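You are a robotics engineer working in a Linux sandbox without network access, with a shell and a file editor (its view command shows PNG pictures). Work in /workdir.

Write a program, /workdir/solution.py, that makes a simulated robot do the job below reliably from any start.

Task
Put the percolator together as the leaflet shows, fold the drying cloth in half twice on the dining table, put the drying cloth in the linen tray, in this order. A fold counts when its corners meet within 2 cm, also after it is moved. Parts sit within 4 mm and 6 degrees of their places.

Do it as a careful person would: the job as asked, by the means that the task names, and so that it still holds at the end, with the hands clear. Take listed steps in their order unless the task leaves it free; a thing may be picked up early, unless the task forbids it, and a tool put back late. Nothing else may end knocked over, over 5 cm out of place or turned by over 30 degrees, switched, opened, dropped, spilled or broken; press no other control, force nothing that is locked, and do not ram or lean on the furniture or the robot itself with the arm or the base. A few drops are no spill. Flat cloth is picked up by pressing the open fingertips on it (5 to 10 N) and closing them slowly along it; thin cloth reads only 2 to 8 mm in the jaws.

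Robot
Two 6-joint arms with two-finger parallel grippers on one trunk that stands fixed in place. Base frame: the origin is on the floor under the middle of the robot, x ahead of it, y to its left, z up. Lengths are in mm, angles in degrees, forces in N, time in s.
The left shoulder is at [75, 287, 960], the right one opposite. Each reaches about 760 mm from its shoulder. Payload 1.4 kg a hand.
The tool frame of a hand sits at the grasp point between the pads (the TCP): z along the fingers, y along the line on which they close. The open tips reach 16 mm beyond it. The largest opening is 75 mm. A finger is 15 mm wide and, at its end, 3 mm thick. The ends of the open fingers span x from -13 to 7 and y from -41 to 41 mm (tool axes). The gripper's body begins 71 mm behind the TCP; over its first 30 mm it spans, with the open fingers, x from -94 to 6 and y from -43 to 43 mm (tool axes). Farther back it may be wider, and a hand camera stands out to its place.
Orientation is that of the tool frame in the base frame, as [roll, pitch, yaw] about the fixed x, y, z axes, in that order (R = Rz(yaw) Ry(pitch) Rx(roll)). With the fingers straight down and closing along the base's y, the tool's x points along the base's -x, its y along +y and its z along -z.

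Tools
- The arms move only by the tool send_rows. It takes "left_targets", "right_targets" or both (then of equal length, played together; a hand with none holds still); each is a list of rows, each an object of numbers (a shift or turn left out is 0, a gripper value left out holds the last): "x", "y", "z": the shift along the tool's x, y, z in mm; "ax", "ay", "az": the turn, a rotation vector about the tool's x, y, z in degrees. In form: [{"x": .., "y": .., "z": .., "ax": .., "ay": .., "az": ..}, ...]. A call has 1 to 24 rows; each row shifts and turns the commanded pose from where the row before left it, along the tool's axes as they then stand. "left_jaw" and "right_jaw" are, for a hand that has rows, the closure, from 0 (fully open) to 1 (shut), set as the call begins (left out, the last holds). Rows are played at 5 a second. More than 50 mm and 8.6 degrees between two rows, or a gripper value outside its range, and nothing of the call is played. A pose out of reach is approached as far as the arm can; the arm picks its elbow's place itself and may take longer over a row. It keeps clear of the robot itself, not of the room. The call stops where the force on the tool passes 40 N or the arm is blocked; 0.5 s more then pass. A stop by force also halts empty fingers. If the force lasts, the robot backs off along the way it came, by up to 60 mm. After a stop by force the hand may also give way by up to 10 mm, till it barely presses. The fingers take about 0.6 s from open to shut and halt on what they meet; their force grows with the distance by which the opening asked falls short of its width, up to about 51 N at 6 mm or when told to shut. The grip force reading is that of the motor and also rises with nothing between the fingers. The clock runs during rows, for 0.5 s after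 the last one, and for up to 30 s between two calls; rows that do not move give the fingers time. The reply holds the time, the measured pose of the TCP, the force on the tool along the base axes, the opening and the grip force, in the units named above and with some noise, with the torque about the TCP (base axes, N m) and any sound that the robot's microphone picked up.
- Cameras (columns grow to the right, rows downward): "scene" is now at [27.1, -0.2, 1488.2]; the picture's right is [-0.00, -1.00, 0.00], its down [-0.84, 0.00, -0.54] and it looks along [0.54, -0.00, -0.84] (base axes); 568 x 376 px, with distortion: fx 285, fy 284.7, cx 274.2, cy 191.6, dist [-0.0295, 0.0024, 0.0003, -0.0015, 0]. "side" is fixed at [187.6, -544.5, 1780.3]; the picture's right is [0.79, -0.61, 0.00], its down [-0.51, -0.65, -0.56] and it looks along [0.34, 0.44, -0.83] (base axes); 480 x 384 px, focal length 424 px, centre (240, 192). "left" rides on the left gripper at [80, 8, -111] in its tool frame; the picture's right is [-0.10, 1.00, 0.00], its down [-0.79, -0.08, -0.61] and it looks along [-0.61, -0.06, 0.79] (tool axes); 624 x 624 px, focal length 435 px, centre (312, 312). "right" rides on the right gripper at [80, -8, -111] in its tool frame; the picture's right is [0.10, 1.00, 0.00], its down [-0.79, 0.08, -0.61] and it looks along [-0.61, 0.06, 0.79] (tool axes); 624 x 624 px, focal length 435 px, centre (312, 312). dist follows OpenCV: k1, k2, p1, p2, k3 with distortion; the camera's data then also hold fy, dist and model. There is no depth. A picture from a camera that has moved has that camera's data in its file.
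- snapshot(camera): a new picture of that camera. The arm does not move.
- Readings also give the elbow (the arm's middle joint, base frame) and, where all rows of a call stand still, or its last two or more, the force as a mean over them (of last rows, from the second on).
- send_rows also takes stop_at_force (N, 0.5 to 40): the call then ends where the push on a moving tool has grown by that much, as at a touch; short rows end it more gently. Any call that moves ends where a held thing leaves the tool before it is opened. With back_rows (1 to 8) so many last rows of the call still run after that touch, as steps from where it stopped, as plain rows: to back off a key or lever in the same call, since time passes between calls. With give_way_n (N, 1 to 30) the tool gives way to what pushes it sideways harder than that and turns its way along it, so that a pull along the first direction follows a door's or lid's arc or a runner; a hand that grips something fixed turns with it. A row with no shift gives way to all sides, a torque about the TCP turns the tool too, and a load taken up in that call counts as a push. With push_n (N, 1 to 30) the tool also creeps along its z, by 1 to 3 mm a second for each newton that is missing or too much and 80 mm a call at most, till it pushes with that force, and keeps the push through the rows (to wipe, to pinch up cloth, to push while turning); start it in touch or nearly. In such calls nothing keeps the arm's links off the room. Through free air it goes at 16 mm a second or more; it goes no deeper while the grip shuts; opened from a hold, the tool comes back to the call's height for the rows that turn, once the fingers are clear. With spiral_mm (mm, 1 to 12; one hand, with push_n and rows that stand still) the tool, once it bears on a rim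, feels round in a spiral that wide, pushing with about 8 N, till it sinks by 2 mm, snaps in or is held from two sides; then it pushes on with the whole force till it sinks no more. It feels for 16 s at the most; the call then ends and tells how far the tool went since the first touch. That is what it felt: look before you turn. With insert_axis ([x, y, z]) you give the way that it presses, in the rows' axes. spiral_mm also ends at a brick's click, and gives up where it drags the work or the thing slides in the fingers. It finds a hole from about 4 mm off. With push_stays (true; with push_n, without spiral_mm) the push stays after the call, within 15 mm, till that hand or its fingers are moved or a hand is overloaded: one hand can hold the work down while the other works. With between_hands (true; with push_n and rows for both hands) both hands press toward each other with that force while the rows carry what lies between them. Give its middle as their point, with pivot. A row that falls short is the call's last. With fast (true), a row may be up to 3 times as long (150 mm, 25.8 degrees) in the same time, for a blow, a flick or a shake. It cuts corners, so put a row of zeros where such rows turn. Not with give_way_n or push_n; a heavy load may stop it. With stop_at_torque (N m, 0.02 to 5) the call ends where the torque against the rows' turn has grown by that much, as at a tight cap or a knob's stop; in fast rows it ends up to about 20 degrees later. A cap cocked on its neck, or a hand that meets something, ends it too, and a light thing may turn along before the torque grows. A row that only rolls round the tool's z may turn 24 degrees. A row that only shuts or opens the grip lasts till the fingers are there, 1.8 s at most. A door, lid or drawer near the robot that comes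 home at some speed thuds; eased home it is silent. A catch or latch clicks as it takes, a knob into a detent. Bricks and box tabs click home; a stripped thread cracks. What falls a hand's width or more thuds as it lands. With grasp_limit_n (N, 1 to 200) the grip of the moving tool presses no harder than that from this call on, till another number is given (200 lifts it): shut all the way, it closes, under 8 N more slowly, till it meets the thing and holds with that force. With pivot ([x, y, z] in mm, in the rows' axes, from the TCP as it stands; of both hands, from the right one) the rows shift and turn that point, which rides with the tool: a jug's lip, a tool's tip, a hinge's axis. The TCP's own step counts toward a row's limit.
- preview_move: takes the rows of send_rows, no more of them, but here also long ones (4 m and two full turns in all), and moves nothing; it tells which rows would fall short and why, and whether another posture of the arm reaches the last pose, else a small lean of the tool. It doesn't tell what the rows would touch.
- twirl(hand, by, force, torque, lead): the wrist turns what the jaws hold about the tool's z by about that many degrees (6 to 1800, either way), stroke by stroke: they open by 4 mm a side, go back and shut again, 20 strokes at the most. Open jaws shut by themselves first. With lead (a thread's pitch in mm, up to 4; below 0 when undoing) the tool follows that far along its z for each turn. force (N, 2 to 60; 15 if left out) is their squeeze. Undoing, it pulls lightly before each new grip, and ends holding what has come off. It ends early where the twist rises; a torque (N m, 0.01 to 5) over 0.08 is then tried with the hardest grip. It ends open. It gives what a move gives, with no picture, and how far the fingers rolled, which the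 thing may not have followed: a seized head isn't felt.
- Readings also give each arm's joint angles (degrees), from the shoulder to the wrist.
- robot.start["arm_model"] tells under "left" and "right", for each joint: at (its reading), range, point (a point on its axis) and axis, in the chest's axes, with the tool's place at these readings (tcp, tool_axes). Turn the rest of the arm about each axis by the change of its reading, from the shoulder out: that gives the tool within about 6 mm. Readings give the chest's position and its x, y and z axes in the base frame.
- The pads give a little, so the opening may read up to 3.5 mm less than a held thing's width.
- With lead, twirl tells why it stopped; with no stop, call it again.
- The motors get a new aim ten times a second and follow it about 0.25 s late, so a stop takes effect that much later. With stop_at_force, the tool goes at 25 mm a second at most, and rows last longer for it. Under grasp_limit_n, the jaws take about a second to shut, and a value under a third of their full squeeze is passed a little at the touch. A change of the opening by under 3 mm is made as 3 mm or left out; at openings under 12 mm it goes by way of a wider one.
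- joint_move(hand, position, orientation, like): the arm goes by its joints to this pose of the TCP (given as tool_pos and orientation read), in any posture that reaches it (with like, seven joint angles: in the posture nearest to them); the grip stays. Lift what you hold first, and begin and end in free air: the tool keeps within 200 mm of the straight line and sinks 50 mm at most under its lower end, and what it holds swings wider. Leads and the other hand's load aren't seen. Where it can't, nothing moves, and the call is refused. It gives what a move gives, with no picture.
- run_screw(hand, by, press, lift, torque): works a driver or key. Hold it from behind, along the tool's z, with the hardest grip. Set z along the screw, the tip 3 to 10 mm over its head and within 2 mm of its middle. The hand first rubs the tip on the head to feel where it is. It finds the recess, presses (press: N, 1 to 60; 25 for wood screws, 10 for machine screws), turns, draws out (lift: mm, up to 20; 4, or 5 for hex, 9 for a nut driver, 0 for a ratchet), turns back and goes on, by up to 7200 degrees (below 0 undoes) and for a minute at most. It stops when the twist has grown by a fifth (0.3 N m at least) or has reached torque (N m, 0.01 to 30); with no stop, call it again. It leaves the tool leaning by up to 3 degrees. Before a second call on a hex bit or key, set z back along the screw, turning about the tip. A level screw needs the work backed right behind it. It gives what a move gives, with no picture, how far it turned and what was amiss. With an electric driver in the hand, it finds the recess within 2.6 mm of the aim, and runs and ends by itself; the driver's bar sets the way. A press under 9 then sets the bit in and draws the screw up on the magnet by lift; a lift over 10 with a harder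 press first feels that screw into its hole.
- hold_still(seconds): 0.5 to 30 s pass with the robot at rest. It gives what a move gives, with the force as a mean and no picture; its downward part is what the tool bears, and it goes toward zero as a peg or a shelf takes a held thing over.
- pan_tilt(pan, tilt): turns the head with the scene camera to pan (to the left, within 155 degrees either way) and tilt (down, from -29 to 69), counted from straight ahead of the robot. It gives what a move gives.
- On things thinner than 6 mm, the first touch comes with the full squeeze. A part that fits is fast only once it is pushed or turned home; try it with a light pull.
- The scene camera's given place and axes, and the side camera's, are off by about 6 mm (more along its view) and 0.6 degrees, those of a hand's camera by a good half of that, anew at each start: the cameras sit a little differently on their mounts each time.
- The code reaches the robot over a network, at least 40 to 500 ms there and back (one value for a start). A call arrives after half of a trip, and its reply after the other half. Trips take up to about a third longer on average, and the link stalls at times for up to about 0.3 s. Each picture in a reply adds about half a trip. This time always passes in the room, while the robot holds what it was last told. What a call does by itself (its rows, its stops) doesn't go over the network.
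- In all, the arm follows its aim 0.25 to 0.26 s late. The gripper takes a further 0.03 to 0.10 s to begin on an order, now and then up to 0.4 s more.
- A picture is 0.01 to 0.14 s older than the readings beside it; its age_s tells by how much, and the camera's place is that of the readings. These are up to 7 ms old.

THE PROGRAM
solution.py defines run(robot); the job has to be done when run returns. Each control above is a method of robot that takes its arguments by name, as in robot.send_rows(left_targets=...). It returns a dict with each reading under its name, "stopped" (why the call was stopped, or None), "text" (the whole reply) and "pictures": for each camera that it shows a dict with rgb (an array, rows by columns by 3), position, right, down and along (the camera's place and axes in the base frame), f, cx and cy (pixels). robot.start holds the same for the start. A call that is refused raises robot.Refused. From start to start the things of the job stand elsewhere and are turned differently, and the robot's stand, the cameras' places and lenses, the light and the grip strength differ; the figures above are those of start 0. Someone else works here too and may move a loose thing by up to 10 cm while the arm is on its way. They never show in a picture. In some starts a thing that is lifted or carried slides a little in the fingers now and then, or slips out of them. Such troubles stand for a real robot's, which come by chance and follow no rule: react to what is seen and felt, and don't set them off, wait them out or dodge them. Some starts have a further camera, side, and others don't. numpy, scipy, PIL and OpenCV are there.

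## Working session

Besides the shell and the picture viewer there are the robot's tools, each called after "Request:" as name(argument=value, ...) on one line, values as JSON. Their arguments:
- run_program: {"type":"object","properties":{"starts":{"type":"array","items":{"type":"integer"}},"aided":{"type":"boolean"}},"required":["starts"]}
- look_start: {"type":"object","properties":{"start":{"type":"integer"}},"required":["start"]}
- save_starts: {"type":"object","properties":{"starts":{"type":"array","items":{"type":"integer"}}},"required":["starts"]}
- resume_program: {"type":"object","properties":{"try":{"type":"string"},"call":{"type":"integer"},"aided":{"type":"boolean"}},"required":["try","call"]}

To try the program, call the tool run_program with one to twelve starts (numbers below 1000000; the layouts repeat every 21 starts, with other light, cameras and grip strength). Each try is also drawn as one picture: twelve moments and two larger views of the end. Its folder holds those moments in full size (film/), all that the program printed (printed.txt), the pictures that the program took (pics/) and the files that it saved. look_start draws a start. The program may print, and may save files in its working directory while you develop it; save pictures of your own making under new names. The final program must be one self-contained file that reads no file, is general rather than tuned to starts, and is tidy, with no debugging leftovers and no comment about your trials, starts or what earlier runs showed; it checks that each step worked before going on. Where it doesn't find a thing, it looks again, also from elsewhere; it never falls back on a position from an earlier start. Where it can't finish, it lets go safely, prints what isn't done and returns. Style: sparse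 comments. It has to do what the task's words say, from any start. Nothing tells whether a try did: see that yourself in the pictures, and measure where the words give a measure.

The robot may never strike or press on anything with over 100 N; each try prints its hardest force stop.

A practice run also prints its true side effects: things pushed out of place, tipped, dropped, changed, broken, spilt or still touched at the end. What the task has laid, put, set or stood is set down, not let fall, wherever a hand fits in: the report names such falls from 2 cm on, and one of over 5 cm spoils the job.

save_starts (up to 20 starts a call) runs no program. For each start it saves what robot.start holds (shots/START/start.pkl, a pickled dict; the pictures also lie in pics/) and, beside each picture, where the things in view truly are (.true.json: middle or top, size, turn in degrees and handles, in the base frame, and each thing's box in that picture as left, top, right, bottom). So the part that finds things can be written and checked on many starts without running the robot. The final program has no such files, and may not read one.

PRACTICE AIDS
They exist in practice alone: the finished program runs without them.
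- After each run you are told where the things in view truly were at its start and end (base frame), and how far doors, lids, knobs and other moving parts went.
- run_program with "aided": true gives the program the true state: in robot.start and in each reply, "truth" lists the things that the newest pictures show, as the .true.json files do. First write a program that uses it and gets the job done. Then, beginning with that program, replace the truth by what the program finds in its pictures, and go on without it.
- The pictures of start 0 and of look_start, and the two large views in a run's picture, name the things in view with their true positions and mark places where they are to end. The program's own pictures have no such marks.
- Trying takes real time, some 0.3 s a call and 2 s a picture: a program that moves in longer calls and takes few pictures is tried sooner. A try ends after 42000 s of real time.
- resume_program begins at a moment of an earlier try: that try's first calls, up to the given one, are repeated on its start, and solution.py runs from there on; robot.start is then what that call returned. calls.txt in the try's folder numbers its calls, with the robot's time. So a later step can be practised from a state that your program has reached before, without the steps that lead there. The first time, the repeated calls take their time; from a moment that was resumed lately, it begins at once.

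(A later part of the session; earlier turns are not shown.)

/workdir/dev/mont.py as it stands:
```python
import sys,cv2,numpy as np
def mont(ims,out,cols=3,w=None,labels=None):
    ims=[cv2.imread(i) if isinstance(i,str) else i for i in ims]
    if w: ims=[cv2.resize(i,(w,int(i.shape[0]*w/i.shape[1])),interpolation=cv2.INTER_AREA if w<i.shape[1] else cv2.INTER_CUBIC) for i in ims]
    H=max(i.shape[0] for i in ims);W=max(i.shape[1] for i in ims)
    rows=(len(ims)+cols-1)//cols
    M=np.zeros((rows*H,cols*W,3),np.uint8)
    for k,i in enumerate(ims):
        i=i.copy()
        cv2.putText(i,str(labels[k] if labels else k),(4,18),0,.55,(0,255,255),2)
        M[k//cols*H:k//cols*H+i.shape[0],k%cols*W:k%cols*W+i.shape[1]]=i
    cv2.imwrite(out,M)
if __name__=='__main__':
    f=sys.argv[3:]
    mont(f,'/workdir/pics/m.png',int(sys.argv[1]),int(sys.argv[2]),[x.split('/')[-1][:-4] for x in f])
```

```bash
cd /workdir && cat dev/src/a_debug.py dev/src/b_vision.py
```

```text
np.set_printoptions(suppress=True,precision=2,linewidth=200,legacy='1.25')  #D
_LOG=[None,0]  #D
def LOG(*a,level=1):  #D
    if _LOG[0] is None: _LOG[0]=open('log.txt','a')  #D
    print(*[round(float(x),2) if isinstance(x,(float,np.floating)) else (' '.join(str(y) for y in x) if isinstance(x,tuple) else x) for x in a],file=_LOG[0],flush=True)  #D
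def SHOW(job,view,parts,matches):  #D
    im=view.rgb[...,::-1].copy()  #D
    for b in parts:  #D
        if b.known:  #D
            o=Outline(view,b,job.covers(view))  #D
            for x in (o.projected()[0] if len(o.points) else []): cv2.circle(im,tuple(np.int32(x*16)),6,(0,0,255) if (matches.get(b.name) or 0)>MATCH else (255,0,255),-1,shift=4)  #D
    _LOG[1]+=1; cv2.imwrite(f'v{_LOG[1]:03d}.jpg',im,[1,92])  #D
    LOG(f'  v{_LOG[1]}',view.name,' '.join(f'{k}:{v:.2f}' for k,v in matches.items() if v is not None))  #D


class Shape:
    """A body of revolution: its section (radius, height), the corners that show as rims, the sides as outlines."""

    GRAIN = 4

    def __init__(self, section, rims, sides):
        self.section, self.rims, self.sides = np.array(section, float), rims, sides
        self.radius, self.height = self.section.max(0)
        solid = np.zeros((int(self.height + 20) * self.GRAIN, int(self.radius + 10) * self.GRAIN), np.uint8)
        cv2.fillPoly(solid, [np.int32((self.section + [0, 10]) * self.GRAIN * 16)], 1, shift=4)
        self.field = np.float32(distance_transform_edt(1 - solid) - distance_transform_edt(solid)) / self.GRAIN

    def distance(self, points):
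        r, z = np.hypot(points[..., 0], points[..., 1]), points[..., 2] + 10
        column = np.minimum(r * self.GRAIN + 0.5, self.field.shape[1] - 1).astype(int)
        row = np.clip(z * self.GRAIN + 0.5, 0, len(self.field) - 1).astype(int)
        return self.field[row, column] + np.maximum(np.hypot(r - column / self.GRAIN, z - row / self.GRAIN) - 0.2, 0)

    def edges(self, eye, step):
        """Points and tangents of the edges for a camera at eye."""
        reach, toward = np.hypot(eye[0], eye[1]) + 1e-6, np.arctan2(eye[1], eye[0])
        slopes, found = np.diff(self.section, axis=0), []
        for k in self.rims:
            r, z = self.section[abs(k)]
            angles = np.linspace(0, 2 * np.pi, max(12, int(2 * np.pi * r / step)), endpoint=False)
            if k < 0:
                lit = [dz * (reach * np.cos(angles - toward) - r) - dr * (eye[2] - z) for dr, dz in slopes[-k - 1:-k + 1]]
                angles = angles[lit[0] * lit[1] < 0]
            found += [(r, z, a, 0, 0, 1) for a in angles]
        for k in self.sides:
            (r, z), (dr, dz) = self.section[k], slopes[k]
            graze, count = (r + dr / dz * (eye[2] - z)) / reach, max(1, int(np.hypot(dr, dz) / step))
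            if abs(graze) < 1:
                found += [(r + t * dr, z + t * dz, toward + side * np.arccos(graze), dr, dz, 0)
                          for t in (np.arange(count) + 0.5) / count for side in (-1, 1)]
        r, z, a, dr, dz, da = np.array(found).T
        c, s = np.cos(a), np.sin(a)
        return np.c_[r * c, r * s, z], unit(np.c_[dr * c - da * s, dr * s + da * c, dz])

    def hides(self, points, eye):
        rays, middle, size = unit(eye - points), UP * self.height / 2, np.hypot(self.radius, self.height / 2)
        along = ((middle - points) * rays).sum(1)
        near = (norm(points + along[:, None] * rays - middle) < size) & (along > -size) & (along < norm(eye - points))
        steps = np.maximum(along[near, None] + np.arange(-size, size, 1.2), 0.9)
        near[near] = (self.distance(points[near, None] + steps[..., None] * rays[near, None]) < -0.3).any(1)
        return near


SHAPES = {
    "pot": Shape([(0, 0), (46.9, 0), (46.9, 114.8), (43.8, 114.8), (43.8, 4), (0, 4)], [1, 2, 3], [1]),
    "stem": Shape([(0, 0), (41.4, 0), (41.4, 3.2), (4.8, 11.5), (4.8, 46.5), (10.9, 46.5), (10.9, 50.4), (4.8, 50.4),
                   (4.8, 126.5), (3.5, 131), (0, 131)], [1, 2, 5, 6, 9], [2, 3, 5, 7, 8]),
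    "spring": Shape([(6.2, 0), (8.6, 0), (8.6, 20), (6.2, 20), (6.2, 0)], [1, 2, 3], [1]),
    "cup": Shape([(5.3, 0), (29, 0), (29, 39.9), (25.95, 39.9), (25.95, 3), (8.7, 3), (8.7, 38), (5.3, 38), (5.3, 0)],
                 [1, 2, 3, 6, 7], [1]),
    "plate": Shape([(5.3, 0), (29.5, 0), (29.5, 2.7), (11, 2.7), (11, 14), (5.3, 14), (5.3, 0)], [1, 2, 3, 4, 5], [3]),
    "lid": Shape([(39, 0), (42.2, 0), (42.2, 7), (47.9, 7), (47.9, 9.2), (14.5, 32.4), (14.5, 45.8), (9.8, 45.8),
                  (9.8, 33), (0, 33), (0, 30), (12, 30), (39, 11)], [1, 3, 4, 5, 6, 7], [1, 4, 5]),
    "knob": Shape([(0, 0), (9.2, 0), (9.2, 8.15), (14.1, 8.15), (14.85, 16.9), (12.6, 23.6), (7.2, 30), (0, 30)],
                  [1, 3, -4, -5, -6], [1, 3, 4, 5]),
}


class Part:
    """One part of the percolator, lying in the room or riding in a hand."""

    def __init__(self, name, belief):
        self.name, self.belief, self.shape = name, belief, SHAPES[name]
        self.holder, self.frame, self.pivot, self.known = None, EYE, 0.0, False
        belief.reset(name, 0, np.ones(5))

    def put(self, place, spread, rise=0.1, tilt=0.03):
        self.holder, self.frame, self.pivot, self.known = None, EYE, 0.0, True
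        self.belief.reset(self.name, np.r_[place, 0, 0], [spread, spread, rise, tilt * DEG, tilt * DEG])

    def attach(self, arm):
        (p, R), (tool_p, tool_R) = self.pose(), arm.pose()
        R = R @ rot(UP * heading(-tool_R[:, 1] @ R) * DEG + UP * np.pi / 2)
        self.holder, self.frame, self.pivot = arm, tool_R.T @ R, (tool_p - p) @ R[:, 2]
        place = (p - tool_p) @ R + UP * self.pivot
        self.belief.reset(self.name, [place[0], 0, place[2], 0, 0], [2, 0.7, 1.5, 1.5 * DEG, 3 * DEG])

    def anchor(self):
        p, R = self.holder.pose() if self.holder else (np.zeros(3), EYE)
        return p + R @ self.frame @ self.belief[self.name][:3], R @ self.frame

    def pose(self):
        p, R = self.anchor()
        R = R @ rot(np.r_[self.belief[self.name][3:], 0])
        return p - self.pivot * R[:, 2], R

    def at(self, height=0.0):
        p, R = self.pose()
        return p + height * R[:, 2]

    def twist(self):
        own = self.belief.place(self.name, twists(*self.anchor())[:, :5])
        return own + self.holder.twist() if self.holder else own

    def edges(self, eye, step):
        return self.shape.edges(eye, step)

    def hides(self, points, eye):
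        p, R = self.pose()
        return self.shape.hides((points - p) @ R, (eye - p) @ R)


class Fingers:
    """The fingers as a camera sees them; y counts outward from a finger's inner face."""

    LINES = [
        (1, [(5.37, 2.32, 16), (5.2, 5.01, 1.75), (5.49, 7.26, -12.1), (5.59, 15.14, -31.31), (5.63, 24.36, -53.47)]),
        (1, [(4.52, -0.07, 15.33), (-4.97, -0.1, 15.29)]),
        (1, [(-6.53, -0.09, 14.44), (-13.73, -0.08, 6.82), (-19.43, -0.02, 0.46), (-28.02, 0.44, -9.86),
             (-39.26, 1.16, -22.54), (-49.12, 0.83, -39.35)]),
        (-1, [(5.45, 2.66, 16), (5.35, 5.24, 2.3), (5.51, 7.76, -12.33), (5.57, 14.37, -28.24), (5.57, 22.08, -46.59)]),
        (-1, [(4.47, 0.28, 15.17), (-5.03, 0.26, 15.15)]),
        (-1, [(-6.02, 0.2, 14.03), (-13.03, 0.23, 6.59), (-18.71, 0.31, 0.54), (-26.8, 0.77, -9.66)]),
    ]
    DEPTHS = [-70, -57, -45, -31, -22, -12, 0, 14, 16]
    THICKNESS = [26, 26, 21, 15, 11.5, 7.5, 5.3, 2.9, 2.6]
    FAR_SIDE = [-94, -94, -62, -45, -39, -30, -19.5, -6.5, -5]

    def __init__(self, arm):
        self.arm, self.name = arm, "fingers"
        self.pose, self.twist = arm.pose, arm.twist

    def edges(self, eye, step):
        points, tangents = [], []
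        for side, line in self.LINES:
            line = (np.array(line) + [0, self.arm.width / 2, 0]) * [1, side * self.arm.mirror, 1]
            for a, b in zip(line, line[1:]):
                count = int(norm(b - a) / 1.5)
                points += [a + (b - a) * (k + 0.5) / count for k in range(count)]
                tangents += [b - a] * count
        return np.array(points), unit(np.array(tangents))

    def hides(self, points, eye):
        p, R = self.pose()
        points, eye = (points - p) @ R, (eye - p) @ R
        z = np.arange(17.0, -63, -1.5)
        share = (z - eye[2]) / np.maximum(points[:, 2:] - eye[2], 1e-3)
        x, y = (eye[k] + share * (points[:, k:k + 1] - eye[k]) for k in (0, 1))
        y = np.abs(y) - self.arm.width / 2
        inside = ((y > -0.4) & (y < np.interp(z, self.DEPTHS, self.THICKNESS) + 1.5) & (x < 6.5)
                  & (x > np.interp(z, self.DEPTHS, self.FAR_SIDE) - 1.5) & (share < 1))
        return inside.any(1) | (x[:, -1] < 9)


class View:
    """One picture, with its camera's pose as it is believed to be."""

    def __init__(self, picture, name, belief, arm=None):
        self.name, self.belief, self.arm = name, belief, arm
        self.f, self.centre = picture["f"], np.array([picture["cx"], picture["cy"]]) - 0.5
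        self.given, self.rgb = picture_pose(picture), np.asarray(picture["rgb"], np.uint8)
        if "dist" in picture:
            lens = np.array([[self.f, 0, self.centre[0]], [0, picture.get("fy", self.f), self.centre[1]], [0, 0, 1]])
            ideal = np.array([[self.f, 0, self.centre[0]], [0, self.f, self.centre[1]], [0, 0, 1]])
            maps = cv2.initUndistortRectifyMap(lens, np.array(picture["dist"], float), EYE, ideal,
                                               self.rgb.shape[1::-1], cv2.CV_32FC1)
            self.rgb = cv2.remap(self.rgb, *maps, cv2.INTER_CUBIC, borderMode=cv2.BORDER_REPLICATE)
        self.size = np.array(self.rgb.shape[1::-1])
        self.image = cv2.GaussianBlur(np.sqrt(self.rgb.astype(np.float32) + 8) * 16, (0, 0), 0.7)
        self.maps = {}
        if arm:
            arm.R = self.given[1] @ arm.mount[1].T
            arm.p = self.given[0] - arm.R @ arm.mount[0]
            belief.reset(arm.side + " play", 0, arm.PLAY)
        elif name not in belief.index:
            belief.reset(name, 0, [5, 5, 8] + [0.6 * DEG] * 3)

    def pose(self):
        if self.arm:
            (p, R), error = self.arm.pose(), self.belief[self.name + " mount"]
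            return p + R @ (self.arm.mount[0] + error[:3]), R @ rot(error[3:]) @ self.arm.mount[1]
        (p, R), error = self.given, self.belief[self.name]
        return p + R @ error[:3], R @ rot(error[3:])

    def twist(self):
        if self.arm:
            own = twists(self.pose()[0], self.arm.pose()[1])
            return self.arm.twist() + self.belief.place(self.name + " mount", own)
        return self.belief.place(self.name, twists(*self.pose()))

    def project(self, points):
        p, R = self.pose()
        seen = (points - p) @ R
        return seen[..., :2] / np.maximum(seen[..., 2:], 1) * self.f + self.centre

    def cast(self, pixels, height=TABLE):
        """Where the rays through these pixels meet a level plane."""
        p, R = self.pose()
        rays = (np.asarray(pixels) - self.centre) / self.f @ R[:, :2].T + R[:, 2]
        return p + rays * (height - p[2]) / np.minimum(rays[..., 2:], -1e-3)

    def shows(self, pixels, margin=5):
        return ((pixels > margin) & (pixels < self.size - 1 - margin)).all(-1)

    def motion(self, points):
        """How the pixels of these points move per unit of twist: n x 2 x 6."""
        p, R = self.pose()
        seen = (points - p) @ R
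        depth = np.maximum(seen[:, 2], 1)[:, None, None]
        shift = (R.T[:2] - seen[:, :2, None] / depth * R[:, 2]) * self.f / depth
        return np.concatenate([shift, np.cross(points[:, None], shift)], -1)

    def directions(self, blur):
        """Edge strength by doubled angle, as two channels."""
        if blur not in self.maps:
            smooth = cv2.GaussianBlur(self.image, (0, 0), min(0.6 * blur, 1.3))
            gx, gy = cv2.Sobel(smooth, -1, 1, 0) / 8, cv2.Sobel(smooth, -1, 0, 1) / 8
            xx, xy, yy = (gx * gx).mean(2), (gx * gy).mean(2), (gy * gy).mean(2)
            field = np.dstack([xx - yy, 2 * xy]) / (xx + yy + 9)[..., None]
            self.maps[blur] = cv2.GaussianBlur(field, (0, 0), 0.6 * blur) if blur > 1.5 else field
        return self.maps[blur]

    def nearest_edges(self, pixels, normals, reach):
        """Offsets along the normals to the best edge within reach, and the edges' strength from 0 to 1."""
        steps = np.arange(-reach - 1.5, reach + 1.6, 0.5)
        line = pixels[:, None] + steps[:, None] * normals[:, None]
        sideways = normals[:, None, ::-1] * [-1.2, 1.2]
        profile = sum(sample(self.image, line + k * sideways, cv2.INTER_CUBIC) for k in (-1, 0, 1)) / 3
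        slope = np.sqrt(np.square(profile[:, 2:] - profile[:, :-2]).mean(2))
        middle = slope[:, 1:-1]
        merit = ((middle > slope[:, :-2]) & (middle >= slope[:, 2:])) * middle / (middle + 8)
        best, rows = (merit * np.exp(-0.5 * (steps[2:-2] / (0.6 * reach)) ** 2)).argmax(1), np.arange(len(pixels))
        a, b, c = (slope[rows, best + k] for k in range(3))
        offsets = steps[best + 2] + np.clip(0.25 * (a - c) / np.minimum(a - 2 * b + c, -1e-6), -0.5, 0.5)
        return offsets, (merit[rows, best] > 0) * np.clip((b - 2) / 8, 0, 1)


def sample(image, pixels, how=cv2.INTER_LINEAR):
    return cv2.remap(image, pixels.astype(np.float32), None, how, borderMode=cv2.BORDER_REPLICATE)


class Outline:
    """The edges of one body that a view should show."""

    def __init__(self, view, body, covers):
        self.view, self.body = view, body
        (p, R), eye = body.pose(), view.pose()[0]
        points, tangents = body.edges((eye - p) @ R, max(norm(eye - p) - 40, 60) * 3.2 / view.f)
        world = points @ R.T + p
        seen = view.shows(view.project(world)) & ((world - eye) @ view.pose()[1][:, 2] > 25)
        for cover in covers:
            seen[seen] = ~cover.hides(world[seen], eye)
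        self.points, self.tangents = points[seen], tangents[seen]

    def projected(self):
        p, R = self.body.pose()
        world = self.points @ R.T + p
        pixels = self.view.project(world)
        along = unit(self.view.project(world + 0.1 * self.tangents @ R.T) - pixels)
        return pixels, along[:, ::-1] * [-1, 1], self.view.motion(world), self.body.twist() - self.view.twist()

    def lock(self, belief):
        """Search all poses that the belief allows, from coarse to fine, and move its mean to the best."""
        pixels, normals, motion, twist = self.projected()
        pick = slice(None, None, 1 + len(pixels) // 130)
        pixels, normals, motion = pixels[pick], normals[pick], motion[pick].reshape(-1, 6)
        values, vectors = np.linalg.eigh(belief.cov)
        root = vectors * np.sqrt(np.maximum(values, 0))
        u, s, vt = np.linalg.svd(motion @ twist @ root, full_matrices=False)
        modes, spread = (u * s)[:, :6].T.reshape(6, -1, 2), s[:6] / np.sqrt(len(pixels))
        doubled = np.c_[normals[:, 0] ** 2 - normals[:, 1] ** 2, 2 * normals.prod(1)]
        blurs = [b for b in (24, 12, 6, 3, 1.5) if np.prod(1 + 2 * np.floor(3.5 * spread / b + 0.3)) < 15000] or [24]
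        best, spans = np.zeros((1, 6)), np.floor(3.5 * spread / blurs[-1] + 0.3)
        for blur in [b for b in (24, 12, 6, 3, 1.5) if b <= blurs[-1]]:
            grid = itertools.product(*(np.arange(-n, n + 1) * blur / (s + 1e-9) for n, s in zip(spans, spread)))
            tries = (best[:, None] + np.array(list(grid))).reshape(-1, 6)[:32000]
            field = sample(self.view.directions(blur), pixels + np.tensordot(tries, modes, 1))
            merit = np.einsum("tnk,nk->t", field, doubled) / len(pixels) * np.exp(-0.015 * np.square(tries).sum(1))
            best, spans = tries[np.argsort(-merit)[:20]], 1.0 * (spread > blur / 6)
        belief.mean = belief.mean + root @ vt[:6].T @ best[0]

    def measure(self, reach):
        """Rows and misses for the filter, and the share of the edges that lie where they should."""
        pixels, normals, motion, twist = self.projected()
        offsets, strength = self.view.nearest_edges(pixels, normals, reach)
        weights = strength / np.sqrt(1 + (offsets / (0.25 * reach)) ** 2)
        weights *= np.sqrt(min(1, 30 / (np.square(weights).sum() + 1e-9))) / 0.35
        rows = np.einsum("nk,nkt->nt", normals, motion) * weights[:, None] @ twist
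        return rows, offsets * weights, np.mean(np.minimum(1, 3 * strength) * (np.abs(offsets) < 0.9))


def refine(belief, prior, outlines, reaches):
    for reach in reaches:
        rows, misses, shares = zip(*(outline.measure(reach) for outline in outlines))
        belief.update(prior, np.vstack(rows), np.hstack(misses))
    return shares


def track(view, bodies, covers):
    """Fit these bodies to the picture and learn from it. Gives each body's match: None where it is out of sight."""
    belief, matches, found = view.belief, {}, []
    first = belief.save()
    for body in bodies:
        prior, outline = belief.save(), Outline(view, body, covers)
        matches[body.name] = None
        if len(outline.points) >= 16:
            outline.lock(belief)
            outline = Outline(view, body, covers)
        if len(outline.points) >= 16:
            matches[body.name] = refine(belief, prior, [outline], (4, 3, 2, 2))[0]
        if (matches[body.name] or 0) > MATCH:
            found.append(outline)
        else:
            belief.restore(prior)
    if len(found) > 1:
        refine(belief, first, found, (2, 2))
    return matches


MATCH = 0.5
```

```bash
cd /workdir && cat dev/src/c_room.py dev/src/d_drive.py
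```

```text
def box_distance(points, middle, half, yaw=0.0):
    beyond = np.abs((points - middle) @ rot(UP * yaw * DEG)) - half
    return norm(np.maximum(beyond, 0)) + np.minimum(beyond.max(-1), 0)


def polyline(corners, step):
    corners = np.array(corners, float)
    return np.vstack([np.linspace(a, b, int(norm(b - a) / step) + 2) for a, b in zip(corners, corners[1:])])


SPOUT = polyline([(-52, 0, 39), (-68, 0, 62), (-72, 0, 94), (-86, 0, 108)], 9)
HANDLE = polyline([(51, 0, 100), (74, 0, 100), (82, 0, 90), (80, 0, 47), (72, 0, 36), (52, 0, 29)], 9)


def hand_balls(arm, width):
    """Balls (x, y, z, radius) that outline a hand in its tool frame."""
    balls = []
    for z, side in itertools.product((16, 9, 1, -8, -18, -30, -44, -57, -69), (-1, 1)):
        thick, far = (np.interp(z, Fingers.DEPTHS, v) for v in (Fingers.THICKNESS, Fingers.FAR_SIDE))
        balls += [(x, side * (width / 2 + y), z, 0) for x, y in
                  ((5.4, 0), (5.4, thick), (far, 0), (far, thick), (far / 3, thick), (far / 1.5, thick))]
    balls += [(x, y, -76, 10) for x in (-86, -65, -44, -23, -2) for y in (-36, -12, 12, 36)]
    balls += [(x, y, -102, 16) for x in (-80, -44, -8) for y in (-30, 30)]
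    balls += [(-44, 0, -125, 36), (-44, 0, -165, 36), (5, 0, -130, 13), (30, 0, -130, 13), (55, 0, -130, 13)]
    return np.array(balls + [(89, -9 * arm.mirror, -123, 21)])


class Room:
    """What stands about, for keeping the arms clear of it."""

    def __init__(self, belief):
        self.parts = {name: Part(name, belief) for name in SHAPES}
        self.arms = {}
        self.pot_yaw, self.leaflet, self.tray, self.wall = 0.0, None, None, 2000.0

    def standing(self):
        return [part for part in self.parts.values() if part.known and not part.holder]

    def distance(self, points, skip=()):
        """From these points to the nearest thing other than the table."""
        gaps = [box_distance(points, [0, 0, 600], [162, 470, 268]), self.wall - points[..., 0]]
        for part in self.standing():
            if part not in skip:
                p, R = part.pose()
                gaps.append(part.shape.distance((points - p) @ R))
        if self.parts["pot"].known:
            x, y, z = np.moveaxis((points - self.parts["pot"].at()) @ rot(UP * self.pot_yaw * DEG), -1, 0)
            handle = np.hypot(np.maximum(np.abs(x - 66) - 16, 0), np.maximum(np.abs(z - 65) - 36, 0))
            spout = np.hypot(np.maximum(np.abs(x + 69) - 17, 0), np.maximum(np.abs(z - 73) - 35, 0))
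            gaps += [np.hypot(handle, y) - 7, np.hypot(spout, y) - 9]
        if self.leaflet:
            foot, yaw, width = self.leaflet
            x, y, z = np.moveaxis((points - foot) @ rot(UP * yaw * DEG), -1, 0)
            board = np.maximum(np.maximum(0.52 * z - 0.85 * x, -x), z - 262)
            gaps.append(np.hypot(np.maximum(board, 0), np.maximum(np.abs(y) - width / 2, 0)) - 5)
        if self.tray and "tray" not in skip:
            middle, yaw, size = self.tray
            gaps.append(box_distance(points, middle, np.r_[size / 2, 30], yaw))
        return np.min(gaps, 0)

    def balls(self, arm, q, width=None, load=True):
        """Centres and radii of the balls that outline an arm and its load, for a batch of joint angles."""
        p, R, axes, joints = arm.true_chain(q)
        balls = hand_balls(arm, arm.width if width is None else width)
        if load and arm.load:
            (tool_p, tool_R), (load_p, load_R) = arm.pose(), arm.load.pose()
            skin = np.array([r * level(yaw) + z * UP for r, z in arm.load.shape.section if z == 0 or r > 20
                             for yaw in range(0, 360, 45)])
            balls = np.vstack([balls, np.c_[(skin @ load_R.T + load_p - tool_p) @ tool_R, np.zeros(len(skin))]])
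        links = np.concatenate([joints[..., 3:5, :], joints[..., 4:5, :] - 25 * axes[..., 4:5, :] * arm.mirror,
                                (joints[..., 2:3, :] + 2 * joints[..., 3:4, :]) / 3], -2)
        centres = np.concatenate([balls[:, :3] @ R.swapaxes(-1, -2) + p[..., None, :], links], -2)
        return centres, np.r_[balls[:, 3], 45, 38, 38, 42]

    def clearance(self, arm, q, width=None, skip=(), load=True, table=0.0):
        """Least gap between an arm and all else; the fingers' gap to the table counts as greater by `table`."""
        centres, radii = self.balls(arm, q, width, load)
        gaps = np.minimum(self.distance(centres, skip), centres[..., 2] - TABLE + table * (radii == 0)) - radii
        gaps = np.minimum(gaps, norm((centres - arm.base)[..., :2]) - radii - 32 + np.maximum(centres[..., 2] - 1050, 0))
        other = self.arms["left" if arm.side == "right" else "right"]
        theirs, their_radii = self.balls(other, other.q)
        big, their_big = radii > 15, their_radii > 15
        apart = norm(centres[..., big, None, :] - theirs[their_big]) - radii[big, None] - their_radii[their_big]
        return np.minimum(gaps.min(-1), apart.min((-1, -2)) - 45)

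    def route(self, arm, goal, margin=20.0):
        """Joint angles from here to the goal, by way of raised poses where the direct way is not clear."""
        ends, stops = np.array([arm.q, goal]), []
        for q in ends:
            p, R = arm.true_chain(q)[:2]
            inward = unit((arm.base - p) * [1, 1, 0])
            shifts = [up * UP + back * inward for up in (30, 70, 120, 180, 250) for back in (0, 50, 120)]
            stops.append([q] + list(arm.solve(p + np.array(shifts), R, lever=25)[0]))
        allowed = np.minimum(self.clearance(arm, ends) - 0.5, margin)
        tips, known = arm.true_chain(ends)[0], {}

        def leg(a, b):
            if (a, b) not in known:
                first, last = stops[a[0]][a[1]], stops[b[0]][b[1]]
                qs = np.linspace(first, last, int(np.abs(last - first).max() / 0.03) + 2)
                away = norm(arm.true_chain(qs)[0][:, None] - tips)
                wanted = np.minimum((allowed + 0.25 * np.maximum(away - 25, 0)).min(1), margin)
                known[a, b] = (self.clearance(arm, qs) - wanted).min(), qs
            return known[a, b]

        places = [arm.true_chain(np.array(qs))[0] for qs in stops]
        ways = sorted(itertools.product(range(len(stops[0])), repeat=2), key=lambda w: norm(
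            np.diff([tips[0], places[0][w[0]], places[1][w[1]], tips[1]], axis=0)).sum())
        best = -np.inf, None
        for i, j in ways:
            legs, worst = [((0, 0), (0, i)), ((1, j), (1, 0)), ((0, i), (1, j))], np.inf
            for a, b in legs:
                worst = min(worst, leg(a, b)[0]) if worst > best[0] else worst
            if worst > best[0]:
                best = worst, np.vstack([leg(*legs[k])[1] for k in (0, 2, 1)])
            if worst >= 0:
                break
        LOG("route", i, j, round(best[0], 1), allowed)  #D
        if best[0] < -0.8 * margin:
            raise Trouble(f"no clear way for the {arm.side} arm")
        return best[1]


def between(start, goal, step, turn=7.5):
    """Poses along the straight way to the goal, at most a step and a turn apart."""
    swing = rotvec(goal[1] @ start[1].T)
    count = int(max(norm(goal[0] - start[0]) / step, norm(swing) / DEG / turn)) + 1
    return [(start[0] + (goal[0] - start[0]) * k / count, rot(swing * k / count) @ start[1]) for k in range(1, count + 1)]


class Driver:
    """Moves the arms in true coordinates and takes the pictures."""

    def __init__(self, robot):
        self.robot, self.belief = robot, Belief()
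        self.room = Room(self.belief)
        self.room.arms = self.arms = {side: Arm(side, robot.start, self.belief) for side in ("left", "right")}
        self.left, self.right, self.parts = self.arms["left"], self.arms["right"], self.room.parts
        self.fingers = {side: Fingers(arm) for side, arm in self.arms.items()}

    def take(self, reply):
        for arm in self.arms.values():
            arm.read(reply)
            if reply["stopped"] or norm(arm.aim[0] - arm.p) > 10 or norm(rotvec(arm.aim[1] @ arm.R.T)) > 3 * DEG:
                arm.aim = arm.p, arm.R
        self.reply = reply  #D
        if "short" in reply["text"]: LOG("SHORT", " | ".join(l for l in reply["text"].splitlines() if "short" in l)[:600])  #D
        LOG("   t", reply["time"], reply["stopped"] or "", *[(a.side[0], a.pose()[0].round(1), a.force, a.width) for a in self.busy], level=2)  #D
        return reply["stopped"]

    def play(self, paths, rest=1, **options):
        """Send the arms through these poses, given as the readings count; says why they stopped, if they did."""
        count, rows = max(map(len, paths.values())) + rest, {}
        self.busy = list(paths)  #D
        for arm, path in paths.items():
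            path = [arm.aim] + list(path)
            path += path[-1:] * (count + 1 - len(path))
            rows[arm] = [(dict(zip(("x", "y", "z", "ax", "ay", "az"),
                                   map(float, np.r_[(b[0] - a[0]) @ a[1], rotvec(a[1].T @ b[1]) / DEG]))), b)
                         for a, b in zip(path, path[1:])]
        for k in range(0, count, 24):
            for arm in rows:
                arm.aim = rows[arm][k:k + 24][-1][1]
            targets = {arm.side + "_targets": [row for row, _ in rows[arm][k:k + 24]] for arm in rows}
            stopped = self.take(self.robot.send_rows(**targets, **options))
            if stopped:
                return stopped
        return None

    def glide(self, arm, p, R, step=30.0, **options):
        """Straight to a true pose."""
        return self.play({arm: between(arm.aim, arm.reading_for(p, R), step)}, **options)

    def nudge(self, arm, shift, turn=np.zeros(3), step=20.0, **options):
        """Move by this much from where the tool has got to."""
        arm.aim = arm.p, arm.R
        return self.play({arm: between(arm.aim, (arm.p + shift, rot(turn) @ arm.R), step)}, **options)

    def settle(self, arm, p, R, within=1.0, tries=4):
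        for _ in range(tries):
            now_p, now_R = arm.pose()
            turn = rotvec(R @ now_R.T)
            if norm(p - now_p) < within and norm(turn) < within * DEG or self.nudge(arm, p - now_p, turn):
                return

    def travel(self, arm, p, R, lever=200.0):
        """To a true pose by a clear way."""
        self.follow(arm, self.room.route(arm, arm.solve(p, R, lever)[0]))

    def follow(self, arm, qs):
        poses, path, step = list(zip(*arm.chain(qs)[:2])), [arm.aim], 32 if arm.load else 45
        for pose, after in zip(poses, poses[1:] + [None]):
            if after is None or len(between(path[-1], after, step)) > 1:
                path += between(path[-1], pose, step + 3, 8.3)
        stopped = self.play({arm: path[1:]})
        if stopped:
            raise Trouble(f"the {arm.side} arm was stopped on its way: {stopped}")

    def jaws(self, arm, width, rest=3, **options):
        return self.play({arm: []}, rest, **{arm.side + "_jaw": float(np.clip(1 - width / 75, 0, 1))}, **options)

    def view(self, camera):
        picture = self.robot.snapshot(camera=camera)["pictures"][camera]
        return View(picture, camera, self.belief, self.arms.get(camera))

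    def covers(self, view):
        return [part for part in self.parts.values() if part.known] + ([self.fingers[view.name]] if view.arm else [])

    def look(self, arm, *names):
        """Fit the named parts, or all, to a new picture of this hand."""
        view = self.view(arm.side)
        parts = [self.parts[name] for name in names or ("pot", "lid", "cup", "plate", "stem", "knob", "spring")]
        matches = track(view, [part for part in parts if part.known], self.covers(view))
        SHOW(self, view, parts, matches)  #D
        return matches

    def calibrate(self, arm, widths=(75, 48, 24)):
        """Find how the hand's camera sits, from its own fingers."""
        for width in widths:
            if abs(arm.width - width) > 3:
                self.jaws(arm, width, rest=5)
            view = self.view(arm.side)
            match = track(view, [self.fingers[arm.side]], [])
            LOG("calibrate", arm.side, match, self.belief[arm.side + " mount"])  #D
```

```bash
cd /workdir && cat dev/src/f_assemble.py dev/x1.py dev/x_aid.py dev/build.py
```

```text
# Per part: height of the fingertips on it, its width there, and the heights above the table of its foot
# where it meets what takes it and where it is seated.
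STEPS = {
    "stem": (106.0, 9.6, 114.6, 3.0),
    "spring": (6.0, 17.2, 134.0, 53.4),
    "cup": (27.0, 58.0, 134.0, 73.4),
    "plate": (5.5, 22.0, 134.0, 113.3),
    "lid": (35.0, 29.0, 114.6, 107.6),
    "knob": (10.5, 29.7, 153.4, 145.3),
}
PITCHES = np.arange(0.0, 60.0, 5.0)
SWINGS = np.arange(-100.0, 101.0, 10.0)


def grip_place(name, foot, R):
    return foot + STEPS[name][0] * UP - 15 * R[..., 2]


class Assembler(Driver):
    def stances(self, name, foot, lifts, width, wanted, skip):
        """For every pitch: the cost, yaw and gap of the best stance to hold a part on a plumb line over foot."""
        arm = self.right
        yaws = heading(foot - arm.base) + SWINGS
        R = facing(yaws, PITCHES[:, None])
        q, miss = arm.solve(grip_place(name, foot + np.reshape(lifts, (-1, 1, 1, 1)) * UP, R), R)
        gap = self.room.clearance(arm, q, width, skip, load=False, table=20).min(0)
        cramped = np.maximum(6 - np.minimum(q - arm.limits[0], arm.limits[1] - q).min((0, -1)) / DEG, 0)
        cost = (30 * np.square(np.maximum(1 - gap / wanted, 0)) + 100 * (gap < 0) + 200 * (miss.max(0) > 0.5)
                + 0.5 * cramped + 0.05 * np.abs(SWINGS))
        best, rows = cost.argmin(1), np.arange(len(PITCHES))
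        return cost[rows, best], yaws[best], gap[rows, best]

    def pick_stances(self, name, foot):
        return self.stances(name, foot, (0, 15, 40), min(STEPS[name][1] + 26, 75), 12, [self.parts[name]])

    def fit_stances(self, name):
        _, width, entry, seat = STEPS[name]
        return self.stances(name, self.parts["pot"].at(), (seat + 10 * (name == "spring"), entry, max(entry, 134) + 22),
                            width + 5, 6, [part for part in self.parts.values() if part.name != "pot"])

    def pick(self, name, yaw, pitch):
        arm, part, R = self.right, self.parts[name], facing(yaw, pitch)
        width = STEPS[name][1]
        self.jaws(arm, min(width + 26, 75))
        self.travel(arm, grip_place(name, part.at() + 42 * UP, R), R)
        self.look(arm)
        self.glide(arm, grip_place(name, part.at() + 14 * UP, R), R, 15)
        self.look(arm)
        self.glide(arm, grip_place(name, part.at(), R), R, 10)
        self.settle(arm, grip_place(name, part.at(), R), R)
        self.look(arm, name)
        LOG("miss", (arm.pose()[0] - grip_place(name, part.at(), R)) @ rot(UP * yaw * DEG))  #D
        self.jaws(arm, 0, rest=8, grasp_limit_n=25)
        LOG("width", arm.width, self.reply["right_grip_force"])  #D
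        part.attach(arm)
        arm.load = part
        LOG("in hand", self.belief[name][:3], self.belief[name][3:] / DEG, part.pivot)  #D
        self.nudge(arm, 30 * UP)
        self.look(arm, name)
        LOG("in hand", self.belief[name][:3], self.belief[name][3:] / DEG)  #D

    def goal(self, name, height):
        """Where on the axis of what takes this part its foot would be at this height over the table."""
        taker = self.parts["pot" if name in ("stem", "lid") else "lid" if name == "knob" else "stem"]
        p, R = taker.pose()
        return p + R[:, 2] * (TABLE + height - p[2]), R[:, 2]

    def steer(self, part, height, step=20.0, **options):
        """Bring the held part onto that axis."""
        (foot, R), (goal, axis), tool = part.pose(), self.goal(part.name, height), self.right.pose()[0]
        turn = np.cross(R[:, 2], axis)
        turn *= norm(turn) > 0.7 * DEG
        return self.nudge(self.right, goal + rot(turn) @ (tool - foot) - tool, turn, step, **options)

    def offset(self, part):
        foot = part.at()
        return (foot - self.goal(part.name, foot[2] - TABLE)[0])[:2], foot[2] - TABLE

    def check(self, name):
        part = self.parts[name]
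        self.belief.loosen(name, [0.15, 0.1, 0.15, 0.2 * DEG, 0.3 * DEG])
        names = {"stem": ("pot",), "lid": ("pot", "plate"), "knob": ("pot", "lid")}.get(name, ("pot", "stem"))
        matches = self.look(self.right, name, *names)
        LOG("   off", *self.offset(part), "tilt", part.pose()[1][:2, 2] / DEG, "F", self.right.force, "hand", self.belief[name][:3], self.belief[name][3:] / DEG, "rod", (self.parts["stem"].at(131) - self.parts["pot"].at()))  #D
        return matches

    def fit(self, name, yaw, pitch):
        arm, part, R = self.right, self.parts[name], facing(yaw, pitch)
        _, width, entry, seat = STEPS[name]
        top = max(entry, 134) + 24
        self.travel(arm, grip_place(name, self.parts["pot"].at(top), R), R)
        self.check(name)
        self.steer(part, top - 4)
        self.check(name)
        for k in range(10):
            self.steer(part, entry + 3)
            self.check(name)
            if norm(self.offset(part)[0]) < 0.4 and self.offset(part)[1] < entry + 4.5:
                break
        for k in range(4):
            self.nudge(arm, -3 * UP, step=2)
            self.check(name)
        if self.offset(part)[1] > entry - 3:
            self.jaws(arm, 0, rest=5, push_n=6, spiral_mm=3, insert_axis=list(map(float, -UP @ arm.pose()[1])))
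            LOG(self.reply["text"][-400:])
            self.check(name)
        for k in range(12):
            height = self.offset(part)[1]
            if height < seat + 0.7 or arm.force[2] > 7:
                break
            self.nudge(arm, -min(height - seat + 1, 15) * UP - np.r_[self.offset(part)[0], 0] * (name in ("stem", "lid")), step=5, stop_at_force=8)
            self.check(name)
        self.jaws(arm, width + 6, rest=5)
        arm.load = None
        part.put(self.goal(name, seat)[0] if name != "stem" else np.r_[part.at()[:2], TABLE + seat], 1.0, 1.0, 1.0 if name != "stem" else 0.2)
        self.nudge(arm, (top - seat) * UP)
        self.look(arm, "pot", name)
        LOG("seated", part.at() - self.parts["pot"].at(), part.pose()[1][:2, 2] / DEG)
def run(robot):
    j=Assembler(robot); aided(j,robot)
    j.travel(j.left,np.array([250,430,1000.]),facing(30,5))
    j.calibrate(j.right,(75,24,48))
    for p,yaw in(([230,-380,1000],0),([300,-240,1000],-15)):
        j.travel(j.right,np.array(p,float),facing(yaw,10)); j.look(j.right)
    for n in STEPS:
        LOG('=====',n)
        a=j.pick_stances(n,j.parts[n].at()); b=j.fit_stances(n); k=(a[0]+b[0]+.25*PITCHES).argmin()
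        LOG(PITCHES[k],a[1][k],b[1][k],a[2][k],b[2][k])
        j.pick(n,a[1][k],PITCHES[k]); j.fit(n,b[1][k],PITCHES[k])
        LOG('truth',{k:(np.array(v['centre']),v.get('tilt')) for k,v in truth(robot,('right',)).items() if k in('pot',n)})

NAMES={'coffee pot':'pot','pump stem':'stem','copper spring':'spring','coffee filter cup':'cup','spreader plate':'plate','coffee pot lid':'lid','amber knob':'knob'}
def truth(robot,cams=('scene',)):
    T={}
    for c in cams: T.update({NAMES.get(t['name'],t['name']):t for t in robot.snapshot(camera=c)['truth']})
    return T
def aided(j,robot):
    T={NAMES.get(t['name'],t['name']):t for t in robot.start['truth']}
    for n,p in j.parts.items():
        if n in T: p.put(np.r_[T[n]['centre'][:2],750],1.5)
    j.room.pot_yaw=T['pot']['yaw']; t=T['dining table']['top']; j.room.wall=t[0]+300
    j.room.leaflet=(np.array([t[0]+95,t[1],750]),0,500)
    return T
import glob,sys,re
fs=sorted(glob.glob('/workdir/dev/src/[a-y]_*.py')); final='final' in sys.argv
s=''.join(open(f).read() for f in fs)+''.join(open(f).read() for f in sys.argv[1:] if f!='final')
if final: s=''.join(l for l in s.splitlines(True) if not l.rstrip().endswith('#D'))
compile(s,'solution.py','exec'); open('/workdir/solution.py','w').write(s); print(len(s.splitlines()),'lines')
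```

```bash
cd /workdir && cat dev/lib.py dev/fr.py dev/x30.py dev/c1.py; ls shots/0 shots/0/pics; cat shots/0/pics/*scene.true.json | head -c 3500
```

```text
import glob,pickle,json,sys,time
for _f in sorted(glob.glob('/workdir/dev/src/[a-y]_*.py')): exec(compile(open(_f).read(),_f,'exec'))
sys.path.insert(0,'/workdir/dev')
from mont import mont
np.set_printoptions(suppress=True,precision=2,linewidth=170)
NAMES={'coffee pot':'pot','pump stem':'stem','copper spring':'spring','coffee filter cup':'cup','spreader plate':'plate','coffee pot lid':'lid','amber knob':'knob'}
def things(st):
    T={}
    for f in glob.glob(f'/workdir/shots/{st}/pics/*.true.json'):
        for t in json.load(open(f))['things']: T[NAMES.get(t['name'],t['name'])]=t
    return T
def start(st): return pickle.load(open(f'/workdir/shots/{st}/start.pkl','rb'))
def draw(view,bodies,covers,k=1):
    im=cv2.resize(view.rgb[...,::-1],None,fx=k,fy=k,interpolation=cv2.INTER_CUBIC)
    for b in bodies:
        o=Outline(view,b,covers if b.name!='fingers' else [])
        if len(o.points):
            for x in o.projected()[0]: cv2.circle(im,tuple(np.int32(((x+.5)*k-.5)*16)),10,(0,0,255),-1,shift=4)
    return im
import pickle,glob,types,sys
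exec(open('/workdir/dev/lib.py').read())
NAMES={'coffee pot':'pot','pump stem':'stem','copper spring':'spring','coffee filter cup':'cup','spreader plate':'plate','coffee pot lid':'lid','amber knob':'knob','drying cloth':'cloth','linen tray':'tray'}
def frames(s):
    start,F=pickle.load(open(glob.glob(f'/workdir/runs/*_start{s}/frames.pkl')[0],'rb')); T={}
    for f in F:
        for t in f[3]: T.setdefault(NAMES.get(t['name'],t['name']),{}).update(t)
    return start,F,T
STARTS=[int(d.split('start')[1].split('/')[0]) for d in sorted(glob.glob('/workdir/runs/*/frames.pkl'))]
import pickle
def run(robot):
    j=Assembler(robot); L,Rr=j.left,j.right; F=[]; V=lambda *a: np.array(a,float)
    def shot(c):
        r=robot.snapshot(camera=c); F.append((c,{k:v for k,v in j.reply.items() if k not in('truth','pictures')},r['pictures'][c],r['truth']))
    j.travel(L,V(190,520,1020),facing(55,5)); j.travel(Rr,V(190,-520,1020),facing(-55,5)); shot('scene')
    for a in(L,Rr):
        for w in(75,48,24): j.jaws(a,w,rest=5); shot(a.side)
    j.jaws(Rr,0); j.jaws(L,0)
    for p,y,t in(((250,-470,1000),15,5),((260,-330,1000),-10,-8),((330,-400,990),0,20),((310,-150,1000),-35,10),((330,-250,1000),35,10)):
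        j.travel(Rr,V(*p),facing(y,t)); shot('right')
    j.travel(Rr,V(190,-520,1020),facing(-55,5))
    for p,y,t in(((290,410,1000),0,10),((290,170,1000),-20,0),((340,30,980),-55,15)):
        j.travel(L,V(*p),facing(y,t)); shot('left')
    pickle.dump((robot.start,F),open('frames.pkl','wb'))
from fr import *
rows={}
def add(k,cam,c,ref): rows.setdefault(k,[]).append(np.r_[np.log((c[1]+8)/(c[0]+8)),np.log((c[2]+8)/(c[1]+8)),np.log((c[1]+8)/(c[0]+8))-np.log((ref[1]+8)/(ref[0]+8)),np.log((c[2]+8)/(c[1]+8))-np.log((ref[2]+8)/(ref[1]+8)),np.log((c.mean()+8)/(ref.mean()+8))])
for s in range(40):
    st=start(s); T=things(s); j=Driver(types.SimpleNamespace(start=st))
    for cam in('scene','right','left'):
        v=View(st['pictures'][cam],cam,j.belief,j.arms.get(cam))
        try: seen={NAMES.get(t['name'],t['name']):t for t in json.load(open(f'/workdir/shots/{s}/pics/000_{cam}.true.json'))['things']}
        except: continue
        g=np.stack(np.meshgrid(np.arange(290,640,10.),np.arange(-360,500,10.),[750.]),-1).reshape(-1,3); px=v.project(g); ok=v.shows(px)
        if v.arm: ok&=~j.fingers[cam].hides(g,v.pose()[0])
        if ok.sum()<200: continue
        c=sample(v.rgb,px[ok][None])[0].astype(float); c=c[c.sum(1)>np.median(c.sum(1))]; ref=np.median(c,0); add('ref',cam,ref,ref)
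        for n,t in seen.items():
            if n in SHAPES or n=='cloth':
                l,tp,r,b=map(int,t['box']); w,h=r-l,b-tp; c=v.rgb[max(tp+h//4,0):b-h//4+1,max(l+w//4,0):r-w//4+1].reshape(-1,3).astype(float)
                if len(c)<3: continue
                if n=='cloth': c=c[np.argsort((c[:,0]+8)/(c[:,1]+8))[:len(c)//8]]
                if n in('spring',): c=c[np.argsort((c[:,2]+8)/(c[:,0]+8))[:len(c)//2]]
                add(n,cam,np.median(c,0),ref)
for k,r in rows.items():
    r=np.array(r); print(k,len(r)); print(np.percentile(r,[2,15,50,85,98],axis=0).T.round(2).tolist())
shots/0:
pics
start.pkl

shots/0/pics:
000_left.json
000_left.png
000_left.true.json
000_right.json
000_right.png
000_right.true.json
000_scene.json
000_scene.png
000_scene.true.json
000_side.json
000_side.png
000_side.true.json
{"time_s": 0.0, "things": [{"name": "coffee pot", "centre": [544.0, -252.0, 807.0], "size": [178.0, 94.0, 115.0], "yaw": 20.0, "tilt": 0, "foot_top_z": [750.0, 865.0], "box": [338, 145, 379, 195]}, {"name": "pump stem", "centre": [502.0, -402.0, 815.0], "size": [83.0, 83.0, 131.0], "yaw": -65.0, "tilt": 0, "foot_top_z": [750.0, 881.0], "box": [390, 167, 422, 205]}, {"name": "copper spring", "centre": [732.0, -223.0, 760.0], "size": [18.0, 18.0, 20.0], "yaw": 150.0, "tilt": 0, "foot_top_z": [750.0, 770.0], "box": [334, 134, 339, 142]}, {"name": "coffee filter cup", "centre": [314.0, -327.0, 770.0], "size": [58.0, 58.0, 40.0], "yaw": -10.0, "tilt": 0, "foot_top_z": [750.0, 790.0], "box": [382, 236, 409, 262]}, {"name": "spreader plate", "centre": [393.0, -233.0, 757.0], "size": [59.0, 59.0, 14.0], "yaw": -92.0, "tilt": 0, "foot_top_z": [750.0, 764.0], "box": [344, 217, 365, 235]}, {"name": "coffee pot lid", "centre": [647.0, -412.0, 773.0], "size": [96.0, 96.0,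 46.0], "yaw": -112.0, "tilt": 0, "foot_top_z": [750.0, 796.0], "box": [381, 146, 410, 168]}, {"name": "amber knob", "centre": [399.0, -338.0, 765.0], "size": [30.0, 30.0, 30.0], "yaw": 63.0, "tilt": 0, "foot_top_z": [750.0, 780.0], "box": [385, 216, 397, 227]}, {"name": "drying cloth", "centre": [493.0, 45.0, 751.0], "corners": [[359.0, 247.0, 751.0], [339.0, -155.0, 751.0], [619.0, -165.0, 751.0], [641.0, 237.0, 751.0]], "top_z": 752.0, "own_corners": [[339.0, -155.0, 751.0], [619.0, -165.0, 751.0], [641.0, 237.0, 751.0], [359.0, 247.0, 751.0]], "lies_open": 1.0, "box": [187, 160, 330, 244]}, {"name": "dining table", "top": [571.0, 30.0, 750.0], "size": [900.0, 520.0], "yaw": -90.0}, {"name": "linen tray", "top": [539.0, 421.0, 757.0], "size": [194.0, 254.0], "yaw": -98.0}]}
```

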